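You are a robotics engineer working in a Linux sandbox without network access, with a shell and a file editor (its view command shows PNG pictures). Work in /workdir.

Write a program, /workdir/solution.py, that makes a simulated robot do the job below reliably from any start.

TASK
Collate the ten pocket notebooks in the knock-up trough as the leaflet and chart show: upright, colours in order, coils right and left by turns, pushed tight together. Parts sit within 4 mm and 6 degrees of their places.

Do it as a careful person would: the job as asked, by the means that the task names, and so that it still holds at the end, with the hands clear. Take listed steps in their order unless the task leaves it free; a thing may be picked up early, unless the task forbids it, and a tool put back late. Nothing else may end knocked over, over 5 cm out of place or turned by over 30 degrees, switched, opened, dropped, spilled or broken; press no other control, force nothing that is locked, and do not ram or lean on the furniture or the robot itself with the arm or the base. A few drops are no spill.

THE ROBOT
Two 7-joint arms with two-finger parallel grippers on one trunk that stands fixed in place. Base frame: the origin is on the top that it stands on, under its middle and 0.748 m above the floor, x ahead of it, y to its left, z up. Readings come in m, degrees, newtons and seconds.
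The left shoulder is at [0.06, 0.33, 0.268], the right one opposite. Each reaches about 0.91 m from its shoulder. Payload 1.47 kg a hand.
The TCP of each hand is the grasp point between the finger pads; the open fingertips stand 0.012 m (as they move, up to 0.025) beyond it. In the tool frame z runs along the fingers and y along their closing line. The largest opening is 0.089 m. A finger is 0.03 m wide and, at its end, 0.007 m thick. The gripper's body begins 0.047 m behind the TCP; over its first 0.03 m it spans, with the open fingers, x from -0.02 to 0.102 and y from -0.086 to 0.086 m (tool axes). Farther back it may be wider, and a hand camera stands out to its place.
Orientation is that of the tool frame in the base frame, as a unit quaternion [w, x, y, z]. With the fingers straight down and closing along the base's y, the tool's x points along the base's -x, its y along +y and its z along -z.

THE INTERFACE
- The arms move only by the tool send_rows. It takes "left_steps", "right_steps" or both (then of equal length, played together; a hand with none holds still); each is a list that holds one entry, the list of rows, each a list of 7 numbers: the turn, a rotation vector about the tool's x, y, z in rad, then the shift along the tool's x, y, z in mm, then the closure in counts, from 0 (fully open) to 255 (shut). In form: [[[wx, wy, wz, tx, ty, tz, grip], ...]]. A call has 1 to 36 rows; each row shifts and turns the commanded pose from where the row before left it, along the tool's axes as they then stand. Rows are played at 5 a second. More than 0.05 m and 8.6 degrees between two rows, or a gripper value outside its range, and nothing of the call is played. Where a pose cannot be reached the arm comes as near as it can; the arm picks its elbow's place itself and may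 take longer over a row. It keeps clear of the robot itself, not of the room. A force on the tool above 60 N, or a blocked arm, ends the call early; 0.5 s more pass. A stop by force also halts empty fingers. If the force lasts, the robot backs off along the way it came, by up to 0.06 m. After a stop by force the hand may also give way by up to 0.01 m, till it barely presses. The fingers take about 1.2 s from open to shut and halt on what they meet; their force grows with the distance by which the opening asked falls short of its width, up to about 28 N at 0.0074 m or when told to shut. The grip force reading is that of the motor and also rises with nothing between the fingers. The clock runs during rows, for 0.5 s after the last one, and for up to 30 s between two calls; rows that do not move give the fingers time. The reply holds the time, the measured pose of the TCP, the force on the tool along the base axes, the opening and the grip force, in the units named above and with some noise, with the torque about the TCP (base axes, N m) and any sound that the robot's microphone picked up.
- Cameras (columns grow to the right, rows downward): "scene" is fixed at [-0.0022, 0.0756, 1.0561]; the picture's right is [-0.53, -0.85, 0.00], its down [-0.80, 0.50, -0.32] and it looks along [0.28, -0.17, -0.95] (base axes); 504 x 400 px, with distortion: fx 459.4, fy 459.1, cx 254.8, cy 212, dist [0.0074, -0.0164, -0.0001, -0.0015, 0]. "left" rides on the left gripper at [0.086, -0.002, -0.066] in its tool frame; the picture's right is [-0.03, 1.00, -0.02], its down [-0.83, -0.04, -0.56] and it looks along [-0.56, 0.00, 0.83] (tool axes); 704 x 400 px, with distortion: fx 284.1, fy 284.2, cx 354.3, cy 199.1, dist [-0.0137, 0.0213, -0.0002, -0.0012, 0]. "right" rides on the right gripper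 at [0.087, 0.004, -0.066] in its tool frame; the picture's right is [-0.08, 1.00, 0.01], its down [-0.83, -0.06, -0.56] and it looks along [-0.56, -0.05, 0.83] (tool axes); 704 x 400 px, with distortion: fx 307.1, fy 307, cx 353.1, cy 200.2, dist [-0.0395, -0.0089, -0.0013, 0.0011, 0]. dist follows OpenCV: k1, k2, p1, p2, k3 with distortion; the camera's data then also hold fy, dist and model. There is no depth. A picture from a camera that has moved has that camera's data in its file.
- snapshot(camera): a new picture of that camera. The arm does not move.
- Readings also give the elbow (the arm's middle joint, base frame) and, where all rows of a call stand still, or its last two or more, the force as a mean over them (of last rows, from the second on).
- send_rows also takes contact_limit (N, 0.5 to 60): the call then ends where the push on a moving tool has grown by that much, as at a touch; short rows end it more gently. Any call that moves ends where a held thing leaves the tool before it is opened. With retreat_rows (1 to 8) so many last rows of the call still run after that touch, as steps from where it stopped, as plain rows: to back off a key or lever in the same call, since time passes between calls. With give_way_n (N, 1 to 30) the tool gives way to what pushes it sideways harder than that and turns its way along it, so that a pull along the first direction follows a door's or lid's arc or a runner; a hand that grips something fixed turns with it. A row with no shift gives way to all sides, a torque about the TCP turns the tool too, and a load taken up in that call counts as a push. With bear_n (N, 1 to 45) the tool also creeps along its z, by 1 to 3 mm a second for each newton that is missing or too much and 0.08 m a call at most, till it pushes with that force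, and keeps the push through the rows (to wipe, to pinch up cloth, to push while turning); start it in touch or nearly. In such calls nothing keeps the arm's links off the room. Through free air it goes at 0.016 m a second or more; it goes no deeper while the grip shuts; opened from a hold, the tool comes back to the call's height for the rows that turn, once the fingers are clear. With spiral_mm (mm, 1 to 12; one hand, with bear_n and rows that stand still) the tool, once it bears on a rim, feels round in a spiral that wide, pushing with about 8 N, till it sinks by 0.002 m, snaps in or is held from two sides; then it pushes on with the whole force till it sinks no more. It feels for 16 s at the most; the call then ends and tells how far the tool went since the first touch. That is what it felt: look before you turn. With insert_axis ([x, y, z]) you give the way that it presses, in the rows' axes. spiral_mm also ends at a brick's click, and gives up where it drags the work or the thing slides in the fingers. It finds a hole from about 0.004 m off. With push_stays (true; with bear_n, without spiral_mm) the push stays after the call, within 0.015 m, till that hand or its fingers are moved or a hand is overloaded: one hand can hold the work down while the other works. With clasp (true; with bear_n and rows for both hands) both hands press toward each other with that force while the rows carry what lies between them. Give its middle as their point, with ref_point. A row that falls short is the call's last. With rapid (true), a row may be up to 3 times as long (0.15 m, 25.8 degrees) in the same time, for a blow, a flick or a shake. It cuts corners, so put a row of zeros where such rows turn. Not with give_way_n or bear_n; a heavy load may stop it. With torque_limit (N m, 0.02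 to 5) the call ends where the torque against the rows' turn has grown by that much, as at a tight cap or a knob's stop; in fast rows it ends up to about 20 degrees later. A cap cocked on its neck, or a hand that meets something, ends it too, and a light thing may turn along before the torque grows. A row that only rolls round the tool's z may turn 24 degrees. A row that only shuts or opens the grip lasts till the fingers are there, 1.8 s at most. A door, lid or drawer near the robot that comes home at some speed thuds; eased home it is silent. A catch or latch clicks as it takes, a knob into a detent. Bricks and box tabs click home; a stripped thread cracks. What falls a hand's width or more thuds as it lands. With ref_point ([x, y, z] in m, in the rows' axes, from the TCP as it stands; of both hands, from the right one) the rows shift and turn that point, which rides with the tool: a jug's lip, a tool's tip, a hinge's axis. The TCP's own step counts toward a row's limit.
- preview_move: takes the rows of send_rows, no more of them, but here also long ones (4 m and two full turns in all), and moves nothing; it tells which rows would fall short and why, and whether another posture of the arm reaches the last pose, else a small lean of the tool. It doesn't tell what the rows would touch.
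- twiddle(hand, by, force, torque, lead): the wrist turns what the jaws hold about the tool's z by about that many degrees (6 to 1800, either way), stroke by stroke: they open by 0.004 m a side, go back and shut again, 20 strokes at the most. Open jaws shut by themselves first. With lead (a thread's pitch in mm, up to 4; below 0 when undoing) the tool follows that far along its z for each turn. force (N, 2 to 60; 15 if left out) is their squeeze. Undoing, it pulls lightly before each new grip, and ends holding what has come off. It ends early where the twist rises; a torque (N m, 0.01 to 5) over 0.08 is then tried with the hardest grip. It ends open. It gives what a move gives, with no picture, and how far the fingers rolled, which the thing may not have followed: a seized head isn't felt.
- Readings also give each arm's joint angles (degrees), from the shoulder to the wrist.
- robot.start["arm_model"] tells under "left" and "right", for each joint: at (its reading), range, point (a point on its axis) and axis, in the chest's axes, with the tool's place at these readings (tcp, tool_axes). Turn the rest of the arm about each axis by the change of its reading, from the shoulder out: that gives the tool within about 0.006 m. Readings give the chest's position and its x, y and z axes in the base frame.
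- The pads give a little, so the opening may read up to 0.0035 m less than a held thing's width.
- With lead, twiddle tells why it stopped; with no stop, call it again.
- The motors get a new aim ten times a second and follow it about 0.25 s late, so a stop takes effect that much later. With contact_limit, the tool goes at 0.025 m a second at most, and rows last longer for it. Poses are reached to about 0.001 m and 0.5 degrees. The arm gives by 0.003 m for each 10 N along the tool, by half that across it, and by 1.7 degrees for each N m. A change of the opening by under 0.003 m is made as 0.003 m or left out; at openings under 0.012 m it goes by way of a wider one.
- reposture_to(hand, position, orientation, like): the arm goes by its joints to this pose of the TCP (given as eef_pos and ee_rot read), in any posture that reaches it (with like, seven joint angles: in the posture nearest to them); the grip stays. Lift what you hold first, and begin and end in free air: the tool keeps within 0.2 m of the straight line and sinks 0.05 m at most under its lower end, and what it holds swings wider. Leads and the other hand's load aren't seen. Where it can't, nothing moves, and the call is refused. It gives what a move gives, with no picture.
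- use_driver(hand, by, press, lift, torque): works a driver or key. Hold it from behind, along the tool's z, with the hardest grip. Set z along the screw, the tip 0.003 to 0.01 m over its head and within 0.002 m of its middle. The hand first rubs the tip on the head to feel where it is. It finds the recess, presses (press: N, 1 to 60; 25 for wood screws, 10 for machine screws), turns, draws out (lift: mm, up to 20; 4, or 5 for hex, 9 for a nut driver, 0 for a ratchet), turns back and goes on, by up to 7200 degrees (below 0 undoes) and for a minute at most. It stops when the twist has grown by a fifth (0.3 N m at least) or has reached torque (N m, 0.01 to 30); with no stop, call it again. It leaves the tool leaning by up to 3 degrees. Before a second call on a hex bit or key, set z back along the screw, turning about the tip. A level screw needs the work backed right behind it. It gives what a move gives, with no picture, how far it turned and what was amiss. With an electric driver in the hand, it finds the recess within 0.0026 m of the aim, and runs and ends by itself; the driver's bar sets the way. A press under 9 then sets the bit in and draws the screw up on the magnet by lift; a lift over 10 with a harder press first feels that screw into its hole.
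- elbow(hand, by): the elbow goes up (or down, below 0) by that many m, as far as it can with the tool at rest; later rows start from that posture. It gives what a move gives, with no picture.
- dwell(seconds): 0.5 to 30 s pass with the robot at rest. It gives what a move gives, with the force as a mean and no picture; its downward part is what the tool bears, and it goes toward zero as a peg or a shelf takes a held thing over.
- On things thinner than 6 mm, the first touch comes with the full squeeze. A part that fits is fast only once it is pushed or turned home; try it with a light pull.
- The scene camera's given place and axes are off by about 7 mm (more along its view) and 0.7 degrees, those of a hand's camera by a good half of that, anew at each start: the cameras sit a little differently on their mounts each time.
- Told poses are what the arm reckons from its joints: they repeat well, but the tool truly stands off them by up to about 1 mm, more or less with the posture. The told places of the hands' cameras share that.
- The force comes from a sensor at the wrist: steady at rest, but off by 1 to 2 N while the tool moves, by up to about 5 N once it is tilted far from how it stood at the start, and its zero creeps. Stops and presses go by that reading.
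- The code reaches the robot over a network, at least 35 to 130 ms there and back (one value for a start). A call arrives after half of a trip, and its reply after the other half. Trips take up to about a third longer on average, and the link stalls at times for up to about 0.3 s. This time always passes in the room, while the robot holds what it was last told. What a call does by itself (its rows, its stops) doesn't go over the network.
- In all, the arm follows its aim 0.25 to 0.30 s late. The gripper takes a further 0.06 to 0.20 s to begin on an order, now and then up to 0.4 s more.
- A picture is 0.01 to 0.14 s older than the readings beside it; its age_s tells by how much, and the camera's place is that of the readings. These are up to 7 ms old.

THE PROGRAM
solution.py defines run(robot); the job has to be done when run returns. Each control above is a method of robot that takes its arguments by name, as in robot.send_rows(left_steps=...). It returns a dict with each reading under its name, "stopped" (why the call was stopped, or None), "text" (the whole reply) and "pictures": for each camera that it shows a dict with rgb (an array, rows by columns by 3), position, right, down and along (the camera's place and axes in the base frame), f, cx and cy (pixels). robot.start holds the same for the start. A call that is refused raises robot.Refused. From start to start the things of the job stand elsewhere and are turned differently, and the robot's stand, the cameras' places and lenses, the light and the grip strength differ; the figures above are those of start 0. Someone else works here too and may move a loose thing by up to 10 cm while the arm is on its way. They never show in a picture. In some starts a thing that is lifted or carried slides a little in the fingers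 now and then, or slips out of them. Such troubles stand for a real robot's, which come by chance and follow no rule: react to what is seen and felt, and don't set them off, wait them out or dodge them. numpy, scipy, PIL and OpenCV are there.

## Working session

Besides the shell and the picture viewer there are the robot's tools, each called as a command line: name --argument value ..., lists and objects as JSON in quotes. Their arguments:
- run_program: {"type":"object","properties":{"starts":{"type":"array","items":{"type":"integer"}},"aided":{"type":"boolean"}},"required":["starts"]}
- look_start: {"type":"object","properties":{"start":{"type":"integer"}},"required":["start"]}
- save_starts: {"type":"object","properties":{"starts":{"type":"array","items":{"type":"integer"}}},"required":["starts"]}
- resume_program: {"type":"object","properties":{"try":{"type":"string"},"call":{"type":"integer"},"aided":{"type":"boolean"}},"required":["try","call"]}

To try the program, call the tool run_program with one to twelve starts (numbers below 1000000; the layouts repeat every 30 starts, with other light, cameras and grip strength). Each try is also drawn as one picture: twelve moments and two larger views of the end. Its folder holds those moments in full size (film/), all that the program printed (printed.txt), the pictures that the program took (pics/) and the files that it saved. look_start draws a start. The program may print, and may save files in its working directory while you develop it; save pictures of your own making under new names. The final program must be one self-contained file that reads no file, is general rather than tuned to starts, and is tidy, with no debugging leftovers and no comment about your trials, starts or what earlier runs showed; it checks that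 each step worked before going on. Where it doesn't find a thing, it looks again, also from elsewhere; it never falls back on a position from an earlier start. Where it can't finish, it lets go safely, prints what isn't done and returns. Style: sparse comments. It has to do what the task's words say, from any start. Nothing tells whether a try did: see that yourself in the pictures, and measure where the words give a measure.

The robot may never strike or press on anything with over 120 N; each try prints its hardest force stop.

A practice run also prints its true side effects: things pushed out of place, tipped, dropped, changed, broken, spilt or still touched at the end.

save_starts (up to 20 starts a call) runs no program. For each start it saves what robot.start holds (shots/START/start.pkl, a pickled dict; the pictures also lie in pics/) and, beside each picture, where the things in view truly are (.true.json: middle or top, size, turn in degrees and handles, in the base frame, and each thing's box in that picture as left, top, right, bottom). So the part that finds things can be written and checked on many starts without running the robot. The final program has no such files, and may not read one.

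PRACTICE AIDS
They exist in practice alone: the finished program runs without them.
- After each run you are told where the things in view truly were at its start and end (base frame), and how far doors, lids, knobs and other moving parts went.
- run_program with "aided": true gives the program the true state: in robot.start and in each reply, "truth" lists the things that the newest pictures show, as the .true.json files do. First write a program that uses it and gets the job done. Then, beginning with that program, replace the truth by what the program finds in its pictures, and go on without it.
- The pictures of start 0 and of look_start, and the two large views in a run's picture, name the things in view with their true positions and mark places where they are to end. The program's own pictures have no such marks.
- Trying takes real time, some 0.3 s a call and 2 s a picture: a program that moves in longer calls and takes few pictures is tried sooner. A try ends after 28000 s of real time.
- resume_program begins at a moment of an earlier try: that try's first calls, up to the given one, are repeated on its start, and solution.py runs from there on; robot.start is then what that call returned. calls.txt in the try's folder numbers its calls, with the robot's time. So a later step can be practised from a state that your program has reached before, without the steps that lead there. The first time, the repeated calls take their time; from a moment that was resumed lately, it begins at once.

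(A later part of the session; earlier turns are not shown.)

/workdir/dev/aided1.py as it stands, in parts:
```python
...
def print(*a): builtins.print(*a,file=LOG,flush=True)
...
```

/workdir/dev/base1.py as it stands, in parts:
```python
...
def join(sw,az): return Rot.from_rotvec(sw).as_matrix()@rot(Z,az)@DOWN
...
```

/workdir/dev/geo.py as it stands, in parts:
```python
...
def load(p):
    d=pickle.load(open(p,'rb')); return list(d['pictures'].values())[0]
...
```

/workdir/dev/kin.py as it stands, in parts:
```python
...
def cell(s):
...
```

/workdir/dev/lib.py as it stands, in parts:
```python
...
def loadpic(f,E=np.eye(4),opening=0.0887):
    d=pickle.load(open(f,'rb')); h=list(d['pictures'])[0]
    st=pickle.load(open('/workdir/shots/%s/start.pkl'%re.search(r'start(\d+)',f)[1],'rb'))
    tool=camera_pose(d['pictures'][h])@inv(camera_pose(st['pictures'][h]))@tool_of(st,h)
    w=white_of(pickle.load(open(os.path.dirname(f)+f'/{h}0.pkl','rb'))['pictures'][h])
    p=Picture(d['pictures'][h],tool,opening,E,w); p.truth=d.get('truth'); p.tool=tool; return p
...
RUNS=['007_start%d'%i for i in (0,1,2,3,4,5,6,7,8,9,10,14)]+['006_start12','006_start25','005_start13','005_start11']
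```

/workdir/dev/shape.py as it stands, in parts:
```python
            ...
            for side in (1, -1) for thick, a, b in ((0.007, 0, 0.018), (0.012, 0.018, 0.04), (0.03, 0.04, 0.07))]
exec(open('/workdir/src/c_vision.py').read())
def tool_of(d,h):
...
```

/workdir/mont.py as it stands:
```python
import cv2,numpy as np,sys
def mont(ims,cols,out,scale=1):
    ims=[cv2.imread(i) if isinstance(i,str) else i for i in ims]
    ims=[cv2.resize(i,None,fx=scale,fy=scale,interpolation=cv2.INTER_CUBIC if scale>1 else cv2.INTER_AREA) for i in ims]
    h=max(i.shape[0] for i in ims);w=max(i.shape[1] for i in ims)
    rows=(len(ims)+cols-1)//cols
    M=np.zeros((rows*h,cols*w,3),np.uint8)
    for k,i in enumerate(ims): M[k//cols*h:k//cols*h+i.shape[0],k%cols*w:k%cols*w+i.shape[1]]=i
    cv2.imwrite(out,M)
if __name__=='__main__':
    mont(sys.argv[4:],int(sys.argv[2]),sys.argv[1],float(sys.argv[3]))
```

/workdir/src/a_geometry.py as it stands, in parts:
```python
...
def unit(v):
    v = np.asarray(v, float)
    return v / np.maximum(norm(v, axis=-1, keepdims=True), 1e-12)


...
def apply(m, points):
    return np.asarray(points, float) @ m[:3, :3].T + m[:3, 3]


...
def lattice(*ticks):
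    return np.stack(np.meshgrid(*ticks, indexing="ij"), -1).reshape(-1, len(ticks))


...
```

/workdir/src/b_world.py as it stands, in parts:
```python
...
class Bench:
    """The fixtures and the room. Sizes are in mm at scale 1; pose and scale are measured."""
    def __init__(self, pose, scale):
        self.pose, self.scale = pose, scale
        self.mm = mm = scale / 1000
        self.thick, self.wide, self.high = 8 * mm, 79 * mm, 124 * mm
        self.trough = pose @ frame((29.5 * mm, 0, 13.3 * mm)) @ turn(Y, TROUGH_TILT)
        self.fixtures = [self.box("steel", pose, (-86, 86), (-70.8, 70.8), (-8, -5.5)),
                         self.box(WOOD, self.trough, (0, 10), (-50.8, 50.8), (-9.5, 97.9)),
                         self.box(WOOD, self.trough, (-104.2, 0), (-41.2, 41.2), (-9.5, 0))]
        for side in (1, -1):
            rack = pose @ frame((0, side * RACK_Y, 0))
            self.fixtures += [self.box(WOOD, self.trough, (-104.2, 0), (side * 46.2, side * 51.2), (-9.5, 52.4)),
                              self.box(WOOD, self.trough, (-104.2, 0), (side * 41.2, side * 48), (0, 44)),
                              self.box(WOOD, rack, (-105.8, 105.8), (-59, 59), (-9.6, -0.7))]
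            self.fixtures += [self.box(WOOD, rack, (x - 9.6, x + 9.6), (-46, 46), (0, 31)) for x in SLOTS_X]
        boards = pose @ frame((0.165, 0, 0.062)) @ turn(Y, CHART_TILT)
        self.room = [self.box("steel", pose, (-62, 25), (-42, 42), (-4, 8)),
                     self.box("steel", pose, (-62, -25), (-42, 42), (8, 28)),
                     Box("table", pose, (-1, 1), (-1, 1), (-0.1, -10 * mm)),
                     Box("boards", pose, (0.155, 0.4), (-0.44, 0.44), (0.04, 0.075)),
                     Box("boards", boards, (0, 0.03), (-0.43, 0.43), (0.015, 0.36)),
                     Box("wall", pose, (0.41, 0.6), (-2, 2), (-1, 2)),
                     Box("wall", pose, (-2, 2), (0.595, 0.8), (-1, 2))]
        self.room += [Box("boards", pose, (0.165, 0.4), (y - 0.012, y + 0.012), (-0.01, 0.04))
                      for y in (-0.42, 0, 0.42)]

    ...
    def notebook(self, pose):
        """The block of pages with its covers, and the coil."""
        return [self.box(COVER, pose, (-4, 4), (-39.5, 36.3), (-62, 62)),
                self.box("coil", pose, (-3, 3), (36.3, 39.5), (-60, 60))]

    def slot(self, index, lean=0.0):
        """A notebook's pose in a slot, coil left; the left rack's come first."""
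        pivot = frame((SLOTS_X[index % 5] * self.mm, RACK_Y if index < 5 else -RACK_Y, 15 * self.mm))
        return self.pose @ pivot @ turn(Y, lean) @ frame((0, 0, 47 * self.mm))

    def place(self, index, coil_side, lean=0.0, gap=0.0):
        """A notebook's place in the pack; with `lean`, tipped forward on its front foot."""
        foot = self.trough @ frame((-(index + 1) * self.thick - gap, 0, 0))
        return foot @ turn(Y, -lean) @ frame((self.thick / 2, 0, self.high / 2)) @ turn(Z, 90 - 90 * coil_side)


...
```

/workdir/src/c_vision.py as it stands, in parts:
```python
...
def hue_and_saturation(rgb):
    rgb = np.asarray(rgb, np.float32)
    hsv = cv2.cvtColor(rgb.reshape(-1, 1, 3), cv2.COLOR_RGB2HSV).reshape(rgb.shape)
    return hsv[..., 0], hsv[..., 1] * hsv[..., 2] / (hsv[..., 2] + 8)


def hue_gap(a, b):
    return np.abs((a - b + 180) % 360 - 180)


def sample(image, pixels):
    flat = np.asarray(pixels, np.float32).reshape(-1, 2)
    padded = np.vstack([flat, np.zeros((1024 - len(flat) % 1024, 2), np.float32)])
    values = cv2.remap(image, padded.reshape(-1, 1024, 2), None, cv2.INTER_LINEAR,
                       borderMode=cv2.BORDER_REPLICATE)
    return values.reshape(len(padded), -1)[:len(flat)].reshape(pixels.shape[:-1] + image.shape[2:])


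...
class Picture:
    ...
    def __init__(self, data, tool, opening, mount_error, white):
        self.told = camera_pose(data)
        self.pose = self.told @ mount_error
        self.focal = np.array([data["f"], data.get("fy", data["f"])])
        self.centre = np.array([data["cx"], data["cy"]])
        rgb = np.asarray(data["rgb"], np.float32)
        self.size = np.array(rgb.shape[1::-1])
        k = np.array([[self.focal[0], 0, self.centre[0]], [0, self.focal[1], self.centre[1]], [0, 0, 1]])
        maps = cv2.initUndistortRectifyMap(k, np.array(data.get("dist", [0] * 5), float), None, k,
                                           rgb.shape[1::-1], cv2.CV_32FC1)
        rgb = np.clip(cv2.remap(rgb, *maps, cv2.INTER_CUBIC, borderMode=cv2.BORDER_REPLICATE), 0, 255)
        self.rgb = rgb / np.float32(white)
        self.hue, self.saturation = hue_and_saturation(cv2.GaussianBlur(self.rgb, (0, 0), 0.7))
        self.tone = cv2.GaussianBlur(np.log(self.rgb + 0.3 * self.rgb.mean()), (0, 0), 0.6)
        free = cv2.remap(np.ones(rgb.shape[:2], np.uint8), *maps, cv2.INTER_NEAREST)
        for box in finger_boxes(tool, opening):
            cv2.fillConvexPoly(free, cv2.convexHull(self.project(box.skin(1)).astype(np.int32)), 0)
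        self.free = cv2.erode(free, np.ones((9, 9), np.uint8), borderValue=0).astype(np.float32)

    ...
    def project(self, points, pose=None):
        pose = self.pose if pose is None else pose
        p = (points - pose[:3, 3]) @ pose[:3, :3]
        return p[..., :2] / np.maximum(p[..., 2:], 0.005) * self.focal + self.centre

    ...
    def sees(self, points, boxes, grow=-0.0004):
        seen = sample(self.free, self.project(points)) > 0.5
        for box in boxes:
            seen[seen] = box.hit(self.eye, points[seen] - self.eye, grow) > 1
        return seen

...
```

View /workdir/v/a.png

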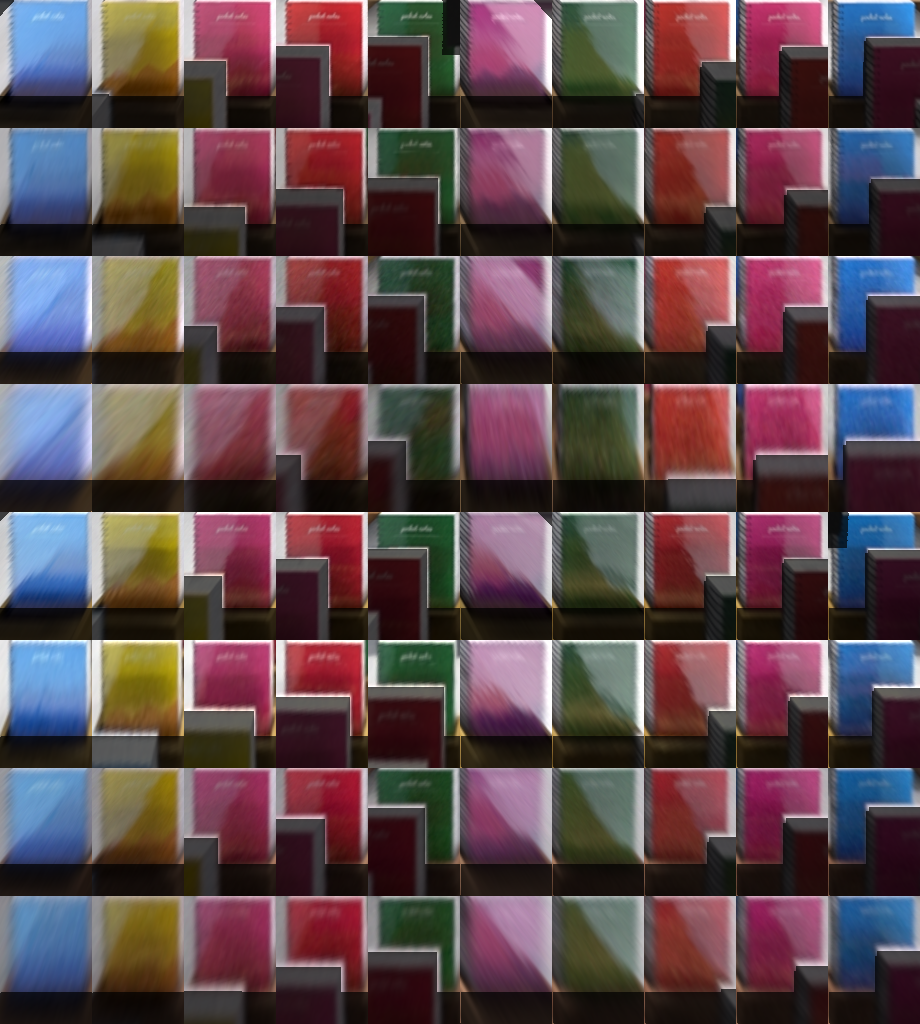

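View /workdir/v/b.png

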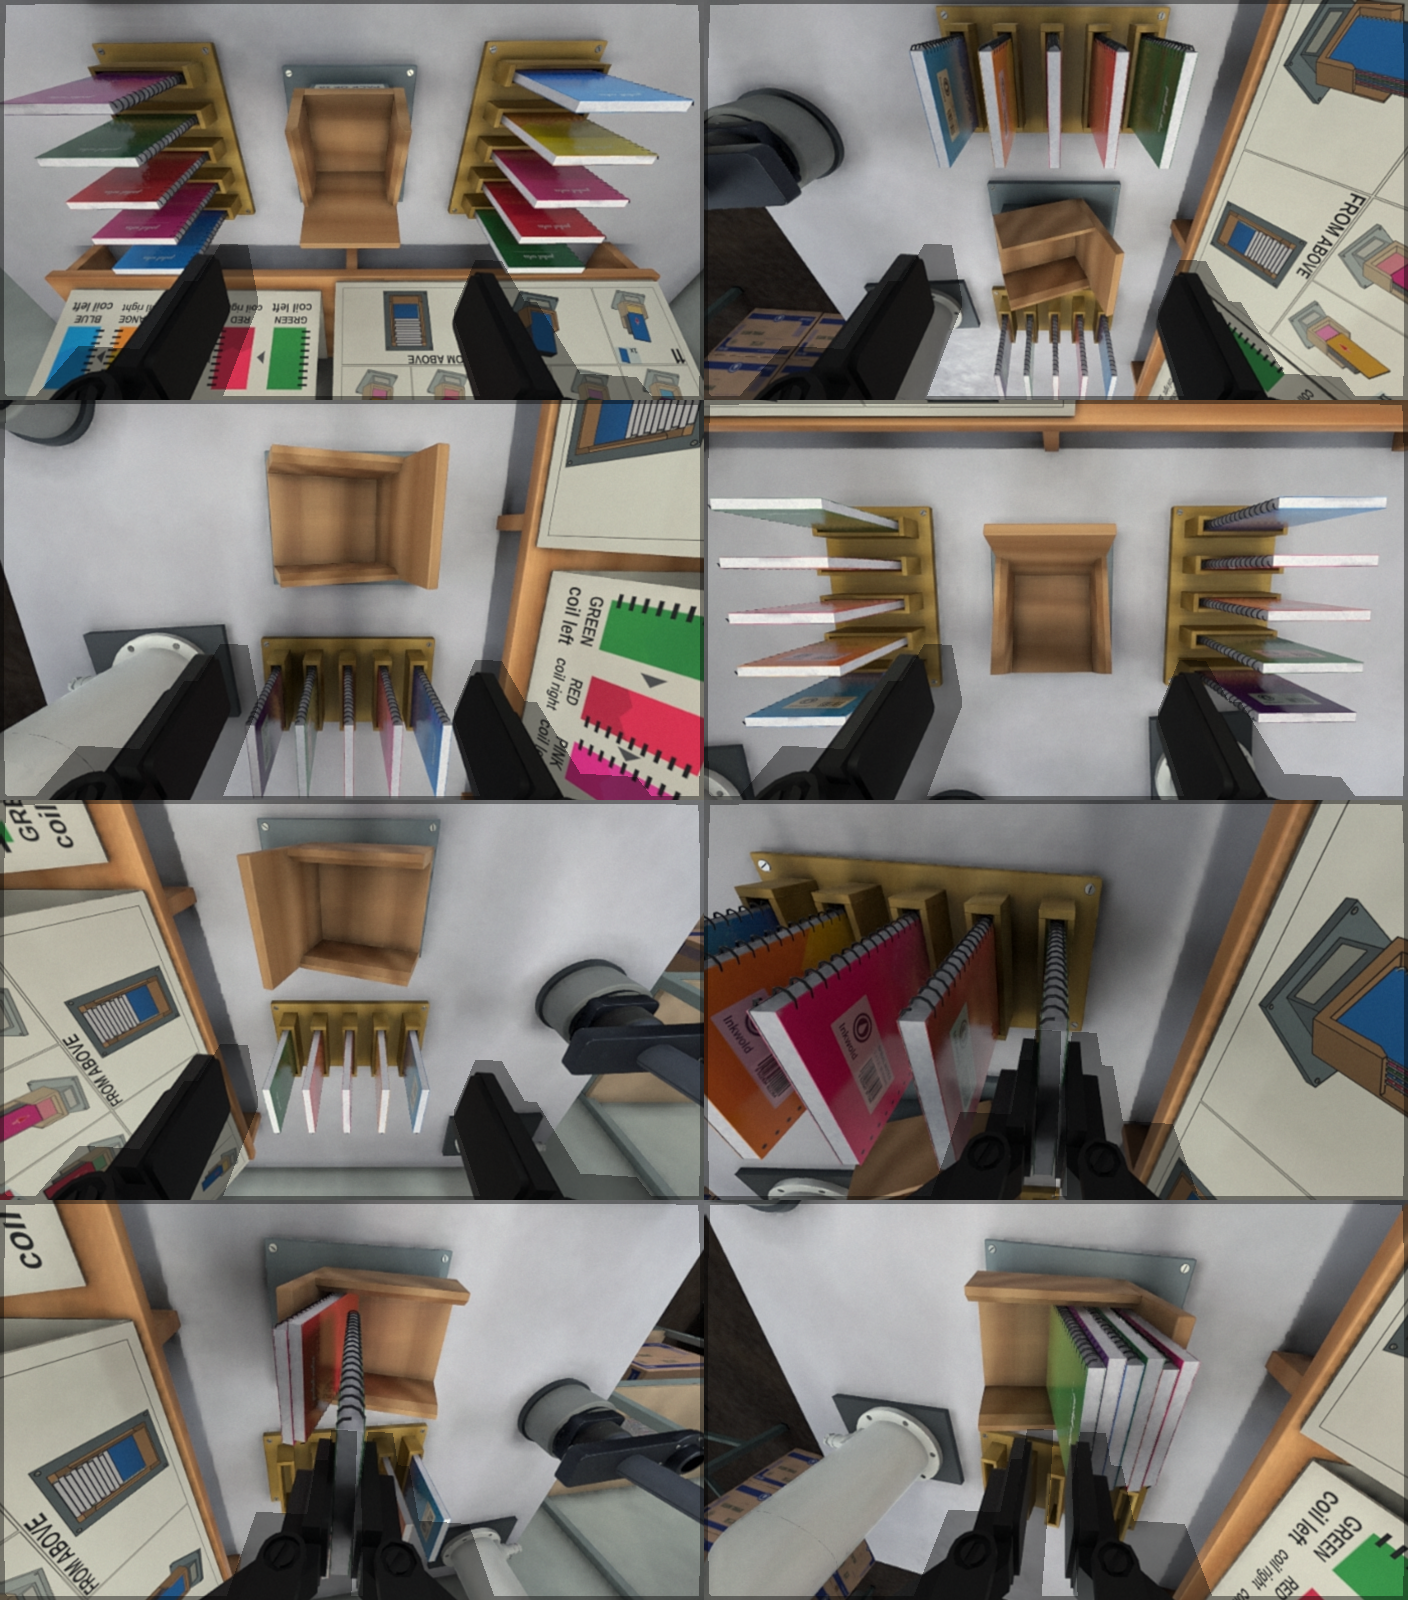

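```bash
cd /workdir; cat > src/d_read.py <<'E'
# ---------------------------------------------------------------- chart and covers

Entry = collections.namedtuple("Entry", "hues coil_side")


def read_chart(picture, bench):
    """The chart's entries in order, or None; `hues` are those of a cover's upper and lower part."""
    grid = lattice([0], np.arange(0.36, 0, -0.001), np.arange(0, -0.46, -0.001))[:, [0, 2, 1]]
    pixels = picture.project(apply(bench.boards, grid)).reshape(360, 460, 2)
    flat = sample(picture.rgb, pixels)
    vivid = (sample(picture.saturation * picture.free, pixels) > 0.33).astype(np.uint8)
    stats = cv2.connectedComponentsWithStats(cv2.morphologyEx(vivid, cv2.MORPH_OPEN, np.ones((21, 21))))[2]
    patches = sorted([(x, y, w, h) for x, y, w, h, area in stats[1:]
                      if 25 < w < 65 and 40 < h < 95 and area > 0.7 * w * h], key=lambda p: p[1])
    if len(patches) != 10:
        return None
    entries = []
    for x, y, w, h in sorted(patches[:5]) + sorted(patches[5:]):
        patch = flat[y + 4:y + h - 4, x + 6:x + w - 6]
        hues = hue_and_saturation([patch[:h // 3].mean((0, 1)), patch[-h // 7:].mean((0, 1))])[0]
        beside_arrows = flat[np.r_[y:y + h // 3, y + h - h // 3:y + h]]
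        left, right = beside_arrows[:, max(x - 4, 0):x].mean(), beside_arrows[:, x + w:x + w + 4].mean()
        entries.append(Entry(hues, 1 if left < right else -1))
    by_turns = all(a.coil_side != b.coil_side for a, b in zip(entries, entries[1:]))
    return entries if by_turns else None


def surface_colour(pictures, bench, pose, spots, normal, boxes):
    """The mean colour at a notebook's spots (mm), and how squarely and fully they were seen."""
    points = apply(pose, spots * bench.mm)
    total, weight = np.zeros(3), 1e-6
    for picture in pictures:
        facing = np.maximum(unit(picture.eye - points) @ pose[:3, :3] @ normal, 0)
        weights = facing ** 3 * picture.sees(points, boxes, 0.001) / len(points)
        total += weights @ sample(picture.rgb, picture.project(points)) * 200 / picture.brightness
        weight += weights.sum()
    return total / weight, weight


def hue_mismatch(pictures, bench, pose, boxes, entries):
    """How far the notebook's hues are from each entry's. The back cover has the tones swapped."""
    total, weight = 0, 0
    for tone, side in enumerate((-1, 1)):
        spots = lattice([4 * side], np.linspace(-30, 26, 8), np.linspace(20, 54, 6))
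        colour, seen = surface_colour(pictures, bench, pose, spots, side * X, boxes)
        total += seen * hue_gap(hue_and_saturation(colour)[0], np.array([e.hues[tone] for e in entries]))
        weight += seen
    return total / weight


def coil_evidence(pictures, bench, pose, boxes):
    """Above zero if the long edges look as this pose says: the coil dark, the pages white."""
    evidence = 0
    for y in (38.5, -39.5):
        spots = lattice((-1, 1), [y], np.linspace(-50, 50, 41))
        colour, seen = surface_colour(pictures, bench, pose, spots, np.sign(y) * Y, boxes)
        evidence += np.sign(y) * min(seen / 0.05, 1) * np.clip(1 - colour.mean() / 125, -0.5, 0.5)
    return evidence


E
python3 - <<'E'
s=open('src/b_world.py').read()
s=s.replace("        boards = pose @","        self.boards = pose @").replace('Box("boards", boards,','Box("boards", self.boards,')
open('src/b_world.py','w').write(s)
s=open('src/c_vision.py').read()
s=s.replace("        self.hue, self.saturation =","        self.brightness = np.percentile(self.rgb[::4, ::4].min(2), 80)\n        self.hue, self.saturation =")
s+="\n\n"
open('src/c_vision.py','w').write(s)
E
cat > dev/t3.py <<'E'
from lib import *
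np.set_printoptions(precision=0)
fits=pickle.load(open('dev/fits.pkl','rb'))
for run in RUNS[:14]:
    pose,s,E,l=fits[run]; b=Bench(pose,s)
    ch=read_chart(loadpic(f'runs/{run}/chart.pkl',E),b)
    if not ch: print(run,'no chart'); continue
    pics=[loadpic(f'runs/{run}/right{i}.pkl',E) for i in range(6)]
    books=[b.notebook(b.slot(i,l[i])) for i in range(10)]
    oth=lambda i:b.fixtures+sum(books[:i]+books[i+1:],[])
    cost=np.array([hue_mismatch(pics,b,b.slot(i,l[i]),oth(i),ch) for i in range(10)])
    r,c=linear_sum_assignment(cost**2)
    print(run,ch[0].coil_side,''.join('PRGBUGRPOB'[k] for k in c),cost[r,c],np.array([coil_evidence(pics,b,b.slot(i,l[i]),oth(i)) for i in range(10)])*100, np.array([ch[k].hues for k in (0,1,4,8)]).ravel())
E
python3 dev/t3.py
```

```text
007_start0 -1 BOPRGUGRPB [10.  3.  9.  2. 23. 12. 30.  7.  5.  5.] [14. 47. 45. 51. 47. 42. 41. 44. 42. 39.] [334. 337. 355. 356. 321. 287.  50.  32.]
007_start1 -1 BOPRGPGRUB [14.  5.  9.  3. 11. 13.  6.  7. 15.  5.] [30. 50. 50. 50. 50. 37. 38. 36. 39. 35.] [333. 335. 353. 354. 319. 285.  49.  30.]
007_start2 -1 BOPRGPGRUB [55.  4.  7.  1. 14. 19. 22.  5. 15.  4.] [33. 45. 47. 51. 51. 32. 30. 29. 30. 27.] [331. 334. 352. 353. 319. 285.  47.  29.]
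007_start3 -1 BOPRGPGRUB [37.  4.  9.  3.  6. 31. 18.  8. 16.  3.] [48. 50. 50. 50. 50. 31. 33. 34. 33. 31.] [328. 331. 348. 349. 317. 283.  45.  27.]
007_start4 -1 BOPRGUGRPB [ 8.  8.  3.  4. 21.  7. 38.  1.  1.  1.] [50. 50. 50. 50. 50. 16. 18. 17. 15. 18.] [338. 341.   1.   2. 325. 289.  53.  34.]
007_start5 -1 BOPRGUGRPB [ 9.  7. 12.  4. 25.  1. 58.  8.  5.  5.] [51. 51. 17. 12. 42. 29. 38. 26. 33. 26.] [332. 335. 355. 356. 319. 284.  50.  32.]
007_start6 -1 BOPRGPGRUB [38.  5. 14.  4. 12. 21. 23.  9. 17.  5.] [16. 27. 35. 50. 50. 38. 42. 41. 39. 38.] [334. 337. 356. 357. 322. 287.  51.  33.]
007_start7 -1 BOPRGUGRPB [37. 10.  4.  1. 16.  7. 50.  2.  2.  3.] [50. 51. 51. 51. 51. 13. 26. 23. 26. 22.] [333. 336. 356. 357. 320. 285.  52.  34.]
007_start8 -1 BOPRGUGRPB [ 9.  7. 10.  5.  2.  8. 16.  8.  6.  8.] [42. 46. 41. 46. 45. 34. 32. 32. 29. 26.] [328. 330. 349. 350. 314. 281.  47.  29.]
007_start9 -1 BOPRGUGRPB [17.  7.  7.  0. 25.  2. 44.  4.  5.  3.] [51. 51. 49. 49. 47. 26. 32. 27. 32. 28.] [333. 336. 355. 356. 320. 287.  50.  32.]
007_start10 -1 BOPRGUGRPB [12.  8.  8.  1. 25.  3. 56.  3.  2.  2.] [43. 30. 33. 50. 50. 34. 31. 31. 34. 27.] [339. 342.   1.   2. 327. 293.  52.  34.]
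007_start14 -1 BOPRGUGRPB [33.  9.  8.  1. 24.  1. 57.  4.  3.  4.] [51. 51. 51. 51. 51. 24. 32. 31. 32. 30.] [331. 335. 354. 354. 317. 284.  49.  31.]
006_start12 -1 BOPRGUGRPB [ 7.  7. 12.  4. 14.  6. 38.  9.  7.  7.] [ 9. 39. 49. 51. 51. 36. 34. 32. 35. 28.] [325. 329. 347. 347. 312. 279.  45.  27.]
006_start25 -1 BOPRGUGRPB [ 9.  4.  8.  2. 11. 23. 43.  5.  3.  5.] [38. 41. 43. 49. 50. 28. 29. 28. 26. 24.] [336. 339. 357. 358. 322. 287.  50.  32.]
```

```bash
cd /workdir; cat > dev/v2.py <<'E'
from lib import *
fits=pickle.load(open('dev/fits.pkl','rb'))
r=[]
run='007_start8'
pose,s,E,l=fits[run]; b=Bench(pose,s)
def rect(name,P,side):
    p=loadpic(f'runs/{run}/{name}.pkl',E)
    g=lattice([4*side],np.arange(70,-70,-.5),np.arange(50,-50,-.5))[:,[0,2,1]]*b.mm
    im=np.clip(sample(p.rgb,p.project(apply(P,g))).reshape(280,200,3)[...,::-1]*1.3,0,255).astype(np.uint8).copy()
    for k in range(0,280,20): im[k,:6]=(0,255,0)
    for k in range(0,200,20): im[:6,k]=(0,255,0)
    r.append(im)
for name,i in [('g2',2),('g6',1),('g7',0),('g0',5),('g0',6),('g3',6),('right2',0)]: rect(name,b.slot(i,l[i]),1)
for k in (0,1,2,3,4,8,9): rect(f'p{k}',b.place(k,1 if k%2 else -1),-1 if k%2 else 1)
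mont(r,7,'v/a.png')
E
python3 dev/v2.py
```

```text
(no output)
```

View /workdir/v/a.png

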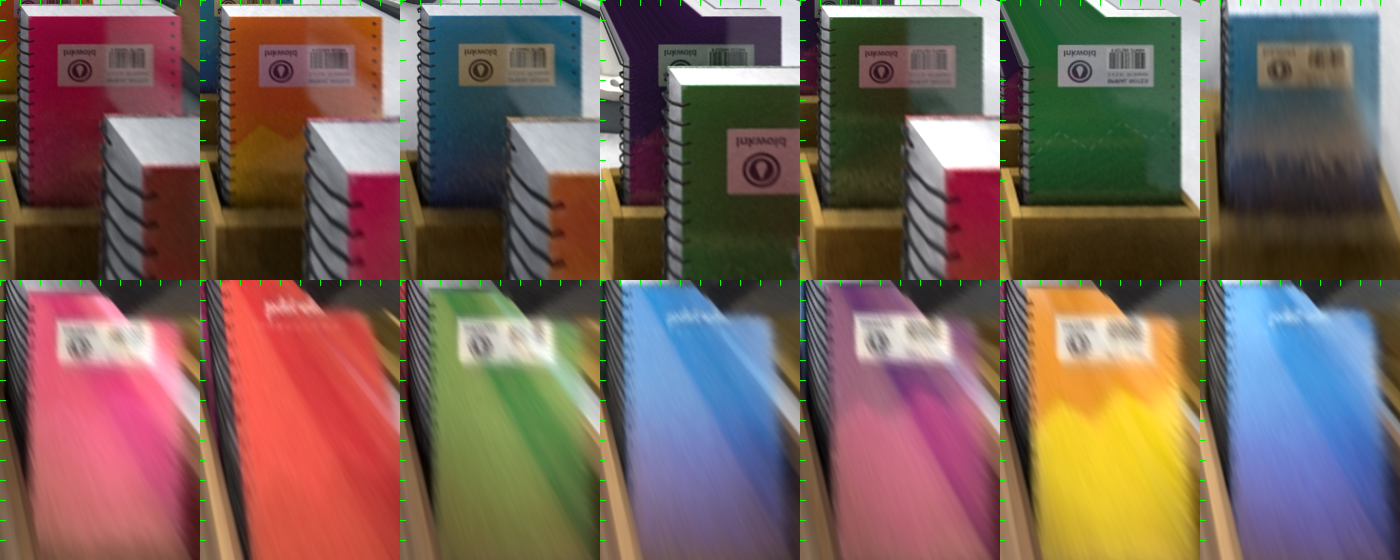

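```bash
cd /workdir; cat > dev/t3b.py <<'E'
from lib import *
np.set_printoptions(precision=0)
fits=pickle.load(open('dev/fits.pkl','rb'))
for run in RUNS[:14]:
    pose,s,E,l=fits[run]; b=Bench(pose,s)
    ch=read_chart(loadpic(f'runs/{run}/chart.pkl',E),b)
    pics=[loadpic(f'runs/{run}/right{i}.pkl',E) for i in range(6)]
    books=[b.notebook(b.slot(i,l[i])) for i in range(10)]
    oth=lambda i:b.fixtures+sum(books[:i]+books[i+1:],[])
    true=[3,8,0,1,2,4,2,1,0,3]
    out=[]
    for zs in (np.linspace(52,58,3),np.linspace(25,58,8)):
        cs=[surface_colour(pics,b,b.slot(i,l[i]),lattice([-4],np.linspace(-30,26,8),zs),-X,oth(i)) for i in range(10)]
        out.append(np.array([(hue_and_saturation(c)[0]-ch[k].hues[0]+180)%360-180 for (c,w),k in zip(cs,true)]))
    print(run[4:],*out)
print(np.array([w for c,w in cs])*1000)
E
python3 dev/t3b.py
```

```text
start0 [  4.   2.   7.   2. -13.   2.   3.   6.   3.   3.] [  4.   2.   8.   2. -19.   3. -11.   7.   4.   4.]
start1 [ 7.  4.  8.  4. -5. -1. 12.  6.  1.  5.] [ 6.  4.  9.  3. -9. -0.  6.  6.  2.  5.]
start2 [ 3.  3.  4.  2. -6.  2.  1.  4.  2.  4.] [  3.   2.   6.   1. -10.   3. -10.   4.   3.   4.]
start3 [ 4.  5.  7.  3. -1.  5.  8.  7.  4.  3.] [ 4.  4.  8.  3. -4.  6. -5.  8.  5.  3.]
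start4 [  0.  -3.   1.  -4. -15.  -7.   6.  -2.  -3.  -0.] [  1.  -3.   2.  -4. -19.  -5.  -5.  -1.  -2.   0.]
start5 [  8.  -0.  10.   3. -10.   3.  -1.   6.   4.   5.] [  8.   0.  11.   3. -21.   7. -20.   7.   5.   5.]
start6 [ 5.  4.  9.  5. -7.  2.  1.  8.  5.  4.] [  5.   4.  13.   4. -10.   4.  -9.   9.   5.   4.]
start7 [ 2. -2.  2. -1. -9. -0.  0.  1.  1.  3.] [  3.  -2.   3.  -1. -14.   3. -13.   2.   2.   3.]
start8 [ 9.  6.  8.  5.  2. -1. 17.  8.  4.  8.] [ 9.  6.  9.  5. -1.  0.  8.  8.  5.  9.]
start9 [  1.   1.   6.   0. -16.   3.  -1.   3.   3.   2.] [  1.   0.   6.  -0. -22.   6. -13.   4.   4.   3.]
start10 [  2.  -0.   4.  -2. -15.  -0.  -7.   2.   0.   1.] [  3.  -0.   6.  -2. -21.   1. -22.   2.   1.   2.]
start14 [  3.   1.   6.  -1. -15.  -2.   4.   2.   1.   3.] [  4.  -0.   7.  -1. -19.   2. -21.   4.   2.   4.]
start12 [ 8.  2. 10.  4. -4. -3. 13.  6.  4.  7.] [  9.   2.  11.   4. -11.   1.  -8.   8.   5.   7.]
start25 [ 8.  3.  6.  2. -3. -1.  6.  4.  1.  5.] [  8.   2.   8.   2.  -9.   1. -22.   5.   2.   5.]
[ 10.  38. 132. 249. 382.  13.  52. 120. 223. 322.]
```

```bash
cd /workdir; python3 - <<'E'
s=open('src/d_read.py').read()
a=s.index('def hue_mismatch'); b=s.index('def coil_evidence')
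s=s[:a]+'''def hue_mismatch(pictures, bench, pose, boxes, entries):
    """How far the cover that faces the robot is from each entry's hue; a back has the tones swapped."""
    back = int(pose[:3, 0] @ bench.pose[:3, 0] < 0)
    spots = lattice([8 * back - 4], np.linspace(-30, 26, 8), (52, 55, 58))
    colour, _ = surface_colour(pictures, bench, pose, spots, (2 * back - 1) * X, boxes)
    return hue_gap(hue_and_saturation(colour)[0], np.array([entry.hues[back] for entry in entries]))


'''+s[b:]
open('src/d_read.py','w').write(s)
E
python3 dev/t3.py | cut -c1-80; cat dev/kin.py | head -50; python3 - <<'E'
import pickle
st=pickle.load(open('/workdir/shots/0/start.pkl','rb'))
print(st['arm_model']); print([k for k in st])
E
```

```text
007_start0 -1 BOPRGUGRPB [ 4.  2.  7.  3. 13.  2.  3.  6.  4.  3.] [14. 47. 45. 
007_start1 -1 BOPRGUGRPB [ 6.  4.  8.  4.  5.  1. 12.  6.  2.  5.] [30. 50. 50. 
007_start2 -1 BOPRGUGRPB [3. 3. 4. 2. 5. 2. 1. 4. 3. 3.] [33. 45. 47. 51. 51. 32
007_start3 -1 BOPRGUGRPB [3. 5. 7. 3. 0. 5. 8. 7. 4. 3.] [48. 50. 50. 50. 50. 31
007_start4 -1 BOPRGUGRPB [ 0.  3.  1.  4. 15.  7.  6.  2.  2.  0.] [50. 50. 50. 
007_start5 -1 BOPRGUGRPB [ 8.  0. 10.  4. 10.  3.  1.  6.  4.  5.] [51. 51. 17. 
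007_start6 -1 BOPRGUGRPB [5. 4. 9. 5. 7. 2. 1. 8. 5. 4.] [16. 27. 35. 50. 50. 38
007_start7 -1 BOPRGUGRPB [2. 2. 2. 1. 8. 0. 0. 1. 1. 2.] [50. 51. 51. 51. 51. 13
007_start8 -1 BOPRGUGRPB [ 8.  6.  8.  6.  3.  1. 17.  8.  5.  8.] [42. 46. 41. 
007_start9 -1 BOPRGUGRPB [ 1.  1.  6.  0. 16.  3.  1.  3.  3.  2.] [51. 51. 49. 
007_start10 -1 BOPRGUGRPB [ 2.  0.  4.  1. 15.  0.  8.  2.  0.  1.] [43. 30. 33.
007_start14 -1 BOPRGUGRPB [ 3.  1.  6.  1. 15.  2.  3.  2.  2.  3.] [51. 51. 51.
006_start12 -1 BOPRGUGRPB [ 8.  2. 10.  4.  4.  3. 13.  6.  5.  7.] [ 9. 39. 49.
006_start25 -1 BOPRGUGRPB [7. 3. 6. 2. 3. 1. 6. 4. 2. 5.] [38. 41. 43. 49. 50. 2
import numpy as np,pickle,json
from scipy.spatial.transform import Rotation as Rot
def fk(m,q,chest=np.array([0,0,0.2682])):
    R=np.eye(3); t=chest.copy(); P=[];A=[]
    for i in range(7):
        p=np.array(m['point'][i]); a=np.array(m['axis'][i])
        P.append(R@p+t); A.append(R@a)
        Q=Rot.from_rotvec(a*np.radians(q[i]-m['at'][i])).as_matrix()
        t=t+R@(p-Q@p); R=R@Q
    return np.array(P),np.array(A),R@m['tcp']+t,R@np.array(m['tool_axes']).T
def cell(s):
    T={}
    for c in ['scene','left','right']:
        for t in json.load(open(f'/workdir/shots/{s}/pics/000_{c}.true.json'))['things']:
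            T[(t['name'],tuple(t['centre']))]=t
    nb=[t for t in T.values() if t['name']=='pocket notebook']; t=nb[0]
    C=np.array([t['centre'] for t in nb])
    c=C.mean(0); a=np.radians(t['yaw']+90); v=np.array([-np.sin(a),np.cos(a),0])
    L=C[(C-c)@v>0].mean(0)-C[(C-c)@v<0].mean(0); v=L/np.linalg.norm(L); u=np.cross(v,[0,0,1]); F=np.array([u,v,[0,0,1]]).T
    k=np.sort((C-c)@u)@np.repeat([-2,-1,0,1,2],2)/20/.04
    M=np.eye(4); M[:3,:3]=F; M[:3,3]=[c[0],c[1],t['foot_top_z'][0]]
    return M,k
{'left': {'at': [38.19, -6.52, 3.81, 110.45, 0.46, 76.04, -138.23], 'range': [[-175.0, 175.0], [-116.0, 118.0], [-175.0, 175.0], [-3.0, 181.0], [-175.0, 175.0], [-95.0, 178.0], [-175.0, 175.0]], 'point': [[0.06, 0.33, 0.0], [0.06, 0.33, 0.0], [0.0339, 0.3506, 0.2911], [0.0726, 0.3156, 0.2971], [0.3336, 0.0809, 0.2897], [0.3336, 0.0809, 0.2897], [0.3902, 0.0301, 0.1928]], 'axis': [[0.0, 0.0, -1.0], [0.6183, 0.7859, 0.0], [0.0892, -0.0702, -0.9935], [0.6688, 0.7434, 0.0075], [-0.7227, 0.6478, 0.2411], [0.6674, 0.7447, -0.0003], [0.0, 0.0004, 1.0]], 'slides': [False, False, False, False, False, False, False], 'tcp': [0.3902, 0.03, 0.043], 'tool_axes': [[-1.0, 0.0016, 0.0], [0.0016, 1.0, -0.0004], [0.0, -0.0004, -1.0]]}, 'right': {'at': [-61.22, -23.42, 42.8, 123.02, 16.21, 75.13, 154.88], 'range': [[-175.0, 175.0], [-116.0, 118.0], [-175.0, 175.0], [-3.0, 181.0], [-175.0, 175.0], [-95.0, 178.0], [-175.0, 175.0]], 'point': [[0.06, -0.33, 0.0], [0.06, -0.33, 0.0], [0.0039, -0.2279, 0.2689], [0.0522, -0.2417, 0.2842], [0.3784, -0.3707, 0.2686], [0.3784, -0.3707, 0.2686], [0.4473, -0.4031, 0.1717]], 'axis': [[0.0, 0.0, 1.0], [0.8765, 0.4815, 0.0], [-0.1914, 0.3484, 0.9176], [0.3429, 0.8997, -0.2701], [0.8754, -0.4103, -0.2555], [0.4243, 0.9055, -0.0002], [0.0009, -0.0007, -1.0]], 'slides':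 [False, False, False, False, False, False, False], 'tcp': [0.4475, -0.4032, 0.0219], 'tool_axes': [[-1.0, -0.0002, -0.0009], [-0.0002, 1.0, -0.0007], [0.0009, -0.0007, -1.0]]}}
['stopped', 'text', 'time', 'left_eef_pos', 'left_ee_rot', 'left_ft_force', 'left_wrist_torque', 'left_opening', 'left_grasp_force', 'left_joint angles', 'left_elbow', 'right_eef_pos', 'right_ee_rot', 'right_ft_force', 'right_wrist_torque', 'right_opening', 'right_grasp_force', 'right_joint angles', 'right_elbow', 'chest position', 'chest axes', 'pictures', 'arm_model']
```

```bash
cd /workdir; ls runs/007_start9/film | head -20; python3 mont.py v/a.png 2 0.7 $(ls runs/007_start9/film/* | sed -n '3p;14p') $(ls runs/006_start12/film/* | sed -n '7p;14p')
```

```text
00_0s.png
01_18s.png
02_40s.png
03_56s.png
04_74s.png
05_95s.png
06_118s.png
07_142s.png
08_168s.png
09_187s.png
10_220s.png
11_256s.png
```

View /workdir/v/a.png

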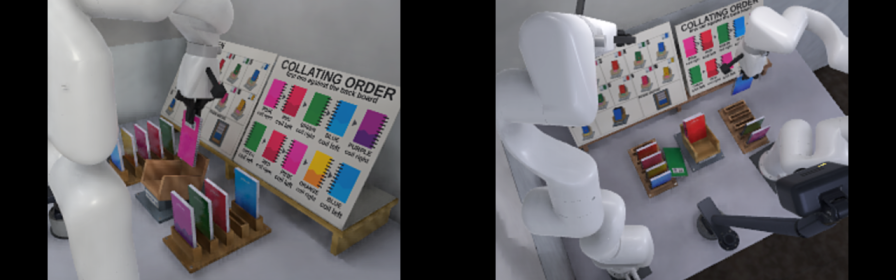

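```bash
cd /workdir; for r in 0 1 2; do grep -m2 jump runs/007_start$r/log.txt; python3 -c "
import pickle;s=pickle.load(open('shots/$r/start.pkl','rb'));print(s['left_joint angles'],s['right_joint angles'])"; done; sed -n '9,34p' runs/007_start1/log.txt | cut -c1-210; python3 - <<'E'
import sys; sys.path.insert(0,'dev')
from kin import *
for s in range(30):
    M,k=cell(s); st=pickle.load(open(f'shots/{s}/start.pkl','rb'))
    print(s,M[:2,3].round(2),round(np.degrees(np.arctan2(M[1,0],M[0,0]))),round(k,2),np.round(st['left_eef_pos'],2),np.round(st['right_eef_pos'],2),np.round(st['pictures']['scene']['position'],2))
E
```

```text
left jump None [29.8, 0.6, 5.3, 23.8, 0.0, 115.5, 0.0] 3.5
right jump None [50.6, -29.4, 6.9, 119.1, 3.3, 90.1, -123.2] 9.7
[38.2, -6.5, 3.8, 110.5, 0.5, 76.0, -138.2] [-61.2, -23.4, 42.8, 123.0, 16.2, 75.1, 154.9]
left jump None [35.8, 0.0, -0.6, 25.1, -0.3, 114.9, -0.1] 3.8
right jump None [52.0, -29.4, 5.9, 119.3, 2.8, 89.8, -122.8] 5.0
[44.9, -34.9, -24.1, 123.4, -13.5, 89.1, -155.0] [47.9, -16.0, -9.9, 110.2, -2.7, 85.5, -141.4]
left jump None [40.0, 0.2, -5.2, 24.7, 0.1, 115.2, 0.1] 3.5
right jump None [52.1, -29.3, 5.8, 119.2, 2.7, 89.9, -122.9] 5.4
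[58.0, -25.3, -20.9, 123.5, -8.9, 80.4, -139.6] [88.3, -41.2, -50.9, 122.9, -30.7, 86.5, -132.5]
== book 0 0 90
pre right err [0.  0.2 0.1] [-0.09 -0.08 -0.18] [25.6, -19.4, -0.6, 148.2, -0.4, 51.2, -58.6] F [0.4, -0.2, 0.0] open 0.0228 0.1 t 27.8 []
down right err [0.3 0.1 1. ] [-0.16  0.01 -0.18] [25.6, -14.5, -0.6, 151.6, -0.4, 42.8, -58.6] F [0.0, -0.3, 0.1] open 0.0228 0.1 t 30.0 []
right grip 255 0.0076 28.1 F [0.0, 0.0, 0.0] [-0.01, 0.03, -0.01] t 31.4
lift right err [-0.1 -0.4 -0.5] [-0.16  0.01  0.39] [25.5, -20.2, -0.4, 147.9, -0.3, 52.1, -58.1] F [0.1, -0.3, -0.6] open 0.0076 27.8 t 32.9 []
lift2 right err [-0.7  0.  -0.1] [ 0.09  0.08 -0.18] [25.5, -25.8, -0.6, 136.1, -0.2, 69.8, -58.9] F [0.1, 0.0, -0.7] open 0.0076 28.3 t 34.1 []
carry right err [-0.2 -0.8 -0.4] [ 0.19 -0.42  0.06] [21.9, 12.2, 19.6, 105.1, 5.1, 71.1, 135.7] F [0.5, -0.2, 0.0] open 0.0076 28.1 t 40.3 []
inhand [0.2 0.1 0. ] {'name': 'pocket notebook', 'centre': [0.405, 0.013, 0.149], 'size': [0.074, 0.007, 0.116], 'yaw': 84.0, 'tilt': 11, 'foot_top_z': [0.091, 0.206]}
STOP stopped in row 2 (right hand): the force on the tool changed by as much as was asked; the commanded pose now lies on the row's line, as far along as the tool got
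insert right err [-0.1 -0.6 -3.3] [0.31 0.13 0.19] [23.4, 15.5, 19.5, 113.7, 4.2, 59.5, 136.6] F [0.7, -0.4, 0.8] open 0.0076 28.0 t 44.5 ["stopped in row 2 (right hand): the force on the tool changed by as muc
slide right err [0.6 1.  0.4] [-0.25 -0.05 -0.17] [23.2, 15.9, 19.3, 113.3, 4.2, 59.7, 136.2] F [-0.4, 0.2, -0.1] open 0.0076 28.2 t 45.7 []
right grip 212 0.0152 0.1 F [0.4, -0.1, -0.2] [0.03, 0.07, -0.02] t 46.7
out right err [-0.8 -0.4 -0.5] [ 0.08 -0.1   0.15] [22.8, 14.0, 19.1, 108.8, 4.6, 66.0, 135.9] F [0.3, -0.2, -0.3] open 0.0152 0.1 t 48.3 []
[([-3.7, -1.1, 58.4], 20, 84.0)]
 right err [0.6 0.3 0.6] [0.08 0.08 0.01] [22.6, 10.2, 19.1, 100.3, 5.5, 78.2, 136.5] F [0.3, 0.0, -0.2] open 0.0152 0.1 t 49.6 []
== book 1 0 90
pre right err [-0.2  0.2 -0.7] [ 0.4 -0.1 -0.1] [29.8, -26.0, -1.4, 153.2, -0.6, 53.2, -55.0] F [0.2, -0.2, -0.3] open 0.0224 0.1 t 56.1 []
down right err [-0.1  0.3 -0.6] [-0.01 -0.16 -0.1 ] [29.7, -21.3, -1.3, 157.1, -0.8, 44.2, -54.8] F [0.2, -0.3, 0.0] open 0.0224 0.1 t 58.4 []
right grip 255 0.0076 27.4 F [-0.2, -0.3, 0.0] [0.06, 0.04, 0.0] t 59.8
lift right err [-0.3 -0.1 -0.4] [-0.16  0.01 -0.1 ] [29.7, -27.1, -1.1, 153.3, -0.7, 53.6, -54.7] F [0.1, -0.3, -0.4] open 0.0076 28.4 t 61.2 []
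lift2 right err [ 0.  -0.6  0.5] [-0.16  0.01 -0.1 ] [29.7, -32.7, -0.9, 141.2, -0.6, 71.4, -54.7] F [0.1, -0.2, -0.6] open 0.0076 28.6 t 62.4 []
carry right err [0.2 0.9 0.6] [-0.2   0.08 -0.07] [35.0, 10.9, 5.9, 105.7, 8.0, 71.7, -46.0] F [0.5, -0.1, -0.7] open 0.0076 27.8 t 64.7 []
inhand [-1.   0.4 -0.6] {'name': 'pocket notebook', 'centre': [0.397, 0.014, 0.15], 'size': [0.074, 0.007, 0.116], 'yaw': -96.0, 'tilt': 13, 'foot_top_z': [0.093, 0.207]}
STOP stopped in row 2 (right hand): the force on the tool changed by as much as was asked; the commanded pose now lies on the row's line, as far along as the tool got
insert right err [-0.5 -0.  -4.3] [ 0.28  0.05 -0.07] [35.4, 13.9, 6.9, 114.3, 8.6, 60.4, -46.4] F [0.4, -0.3, 0.7] open 0.0076 28.0 t 68.8 ["stopped in row 2 (right hand): the force on the tool changed by as m
slide right err [ 0.5 -0.2  0.1] [ 0.16 -0.03 -0.16] [35.2, 14.4, 6.9, 113.7, 8.6, 60.6, -46.7] F [-1.8, 0.9, -0.2] open 0.0076 27.8 t 70.0 []
0 [ 0.29 -0.12] -7 1.02 [0.39 0.03 0.31] [ 0.45 -0.4   0.29] [-0.    0.08  1.06]
1 [0.36 0.02] -6 0.93 [0.37 0.28 0.36] [ 0.38 -0.1   0.37] [-0.09  0.    0.79]
2 [ 0.33 -0.06] -7 0.95 [0.37 0.14 0.33] [ 0.41 -0.21  0.31] [-0.42 -1.52  0.48]
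3 [ 0.34 -0.07] -3 1.04 [0.37 0.13 0.36] [ 0.4  -0.23  0.3 ] [-0.03 -0.85  0.54]
4 [ 0.25 -0.04] 13 1.0 [0.36 0.15 0.35] [ 0.36 -0.15  0.37] [-0.08 -0.14  1.07]
5 [0.31 0.03] -13 0.98 [0.36 0.29 0.35] [ 0.38 -0.1   0.33] [0.06 0.1  1.1 ]
6 [ 0.31 -0.05] -8 1.03 [0.36 0.14 0.38] [ 0.4  -0.23  0.33] [-0.09 -0.01  0.78]
7 [ 0.28 -0.01] 14 0.99 [0.35 0.17 0.4 ] [ 0.36 -0.15  0.37] [ 0.12 -0.87  0.47]
8 [ 0.3  -0.15] -4 1.02 [0.39 0.04 0.3 ] [ 0.45 -0.43  0.3 ] [-0.09 -0.02  0.78]
9 [0.27 0.01] 12 1.07 [0.38 0.27 0.3 ] [ 0.38 -0.09  0.37] [ 0.06 -0.83  0.57]
10 [ 0.27 -0.01] -8 1.0 [0.42 0.27 0.3 ] [ 0.36 -0.16  0.32] [-0.09  0.    0.78]
11 [ 0.36 -0.02] 10 0.94 [0.4  0.23 0.28] [ 0.37 -0.14  0.32] [-0.01 -0.82  0.45]
12 [ 0.28 -0.12] -6 0.99 [ 0.46 -0.01  0.36] [ 0.43 -0.41  0.35] [-0.13  0.25  1.36]
13 [ 0.3  -0.02] -7 1.08 [0.41 0.21 0.31] [ 0.37 -0.13  0.39] [-0.09  0.01  0.78]
14 [0.27 0.01] 32 1.0 [0.35 0.18 0.37] [ 0.43 -0.33  0.36] [ 0.45 -1.25  0.42]
15 [ 0.27 -0.02] 13 0.95 [0.43 0.18 0.31] [ 0.36 -0.16  0.34] [-0.09  0.01  0.78]
16 [0.28 0.06] 14 0.97 [0.38 0.38 0.3 ] [ 0.39 -0.05  0.34] [ 0.07 -0.77  0.59]
17 [ 0.26 -0.01] 12 1.05 [0.33 0.21 0.35] [ 0.38 -0.09  0.34] [ 0.01 -0.85  0.55]
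18 [ 0.25 -0.02] 8 1.01 [0.35 0.17 0.39] [ 0.38 -0.09  0.33] [-0.13  0.05  1.06]
19 [ 0.35 -0.02] -3 0.96 [0.37 0.13 0.38] [ 0.36 -0.15  0.37] [-0.09  0.    0.79]
20 [0.27 0.02] 12 1.06 [0.4  0.23 0.37] [ 0.39 -0.06  0.34] [-0.16 -0.01  1.05]
21 [ 0.33 -0.01] 14 0.96 [0.42 0.19 0.31] [ 0.36 -0.14  0.33] [ 0.21 -0.86  0.49]
22 [0.3  0.03] -9 0.95 [0.38 0.27 0.3 ] [ 0.38 -0.11  0.3 ] [-0.09  0.01  0.78]
23 [ 0.33 -0.03] -11 1.08 [0.45 0.22 0.3 ] [ 0.43 -0.18  0.3 ] [-0.03 -0.05  1.08]
24 [ 0.29 -0.01] -2 1.04 [0.34 0.19 0.38] [ 0.37 -0.13  0.32] [-0.09  0.01  0.78]
25 [ 0.26 -0.  ] 36 1.0 [0.35 0.18 0.34] [ 0.55 -0.33  0.36] [ 0.33 -0.98  0.39]
26 [ 0.26 -0.  ] 14 1.04 [0.33 0.21 0.39] [ 0.37 -0.14  0.39] [-0.1  -0.16  1.07]
27 [ 0.34 -0.12] 0 0.96 [0.39 0.05 0.32] [ 0.48 -0.34  0.29] [-0.09 -0.01  0.79]
28 [0.32 0.04] -14 0.95 [0.39 0.24 0.31] [ 0.39 -0.06  0.34] [-0.09  0.01  0.78]
29 [ 0.34 -0.02] -13 1.04 [0.36 0.15 0.4 ] [ 0.44 -0.21  0.31] [-0.09 -0.    0.79]
```

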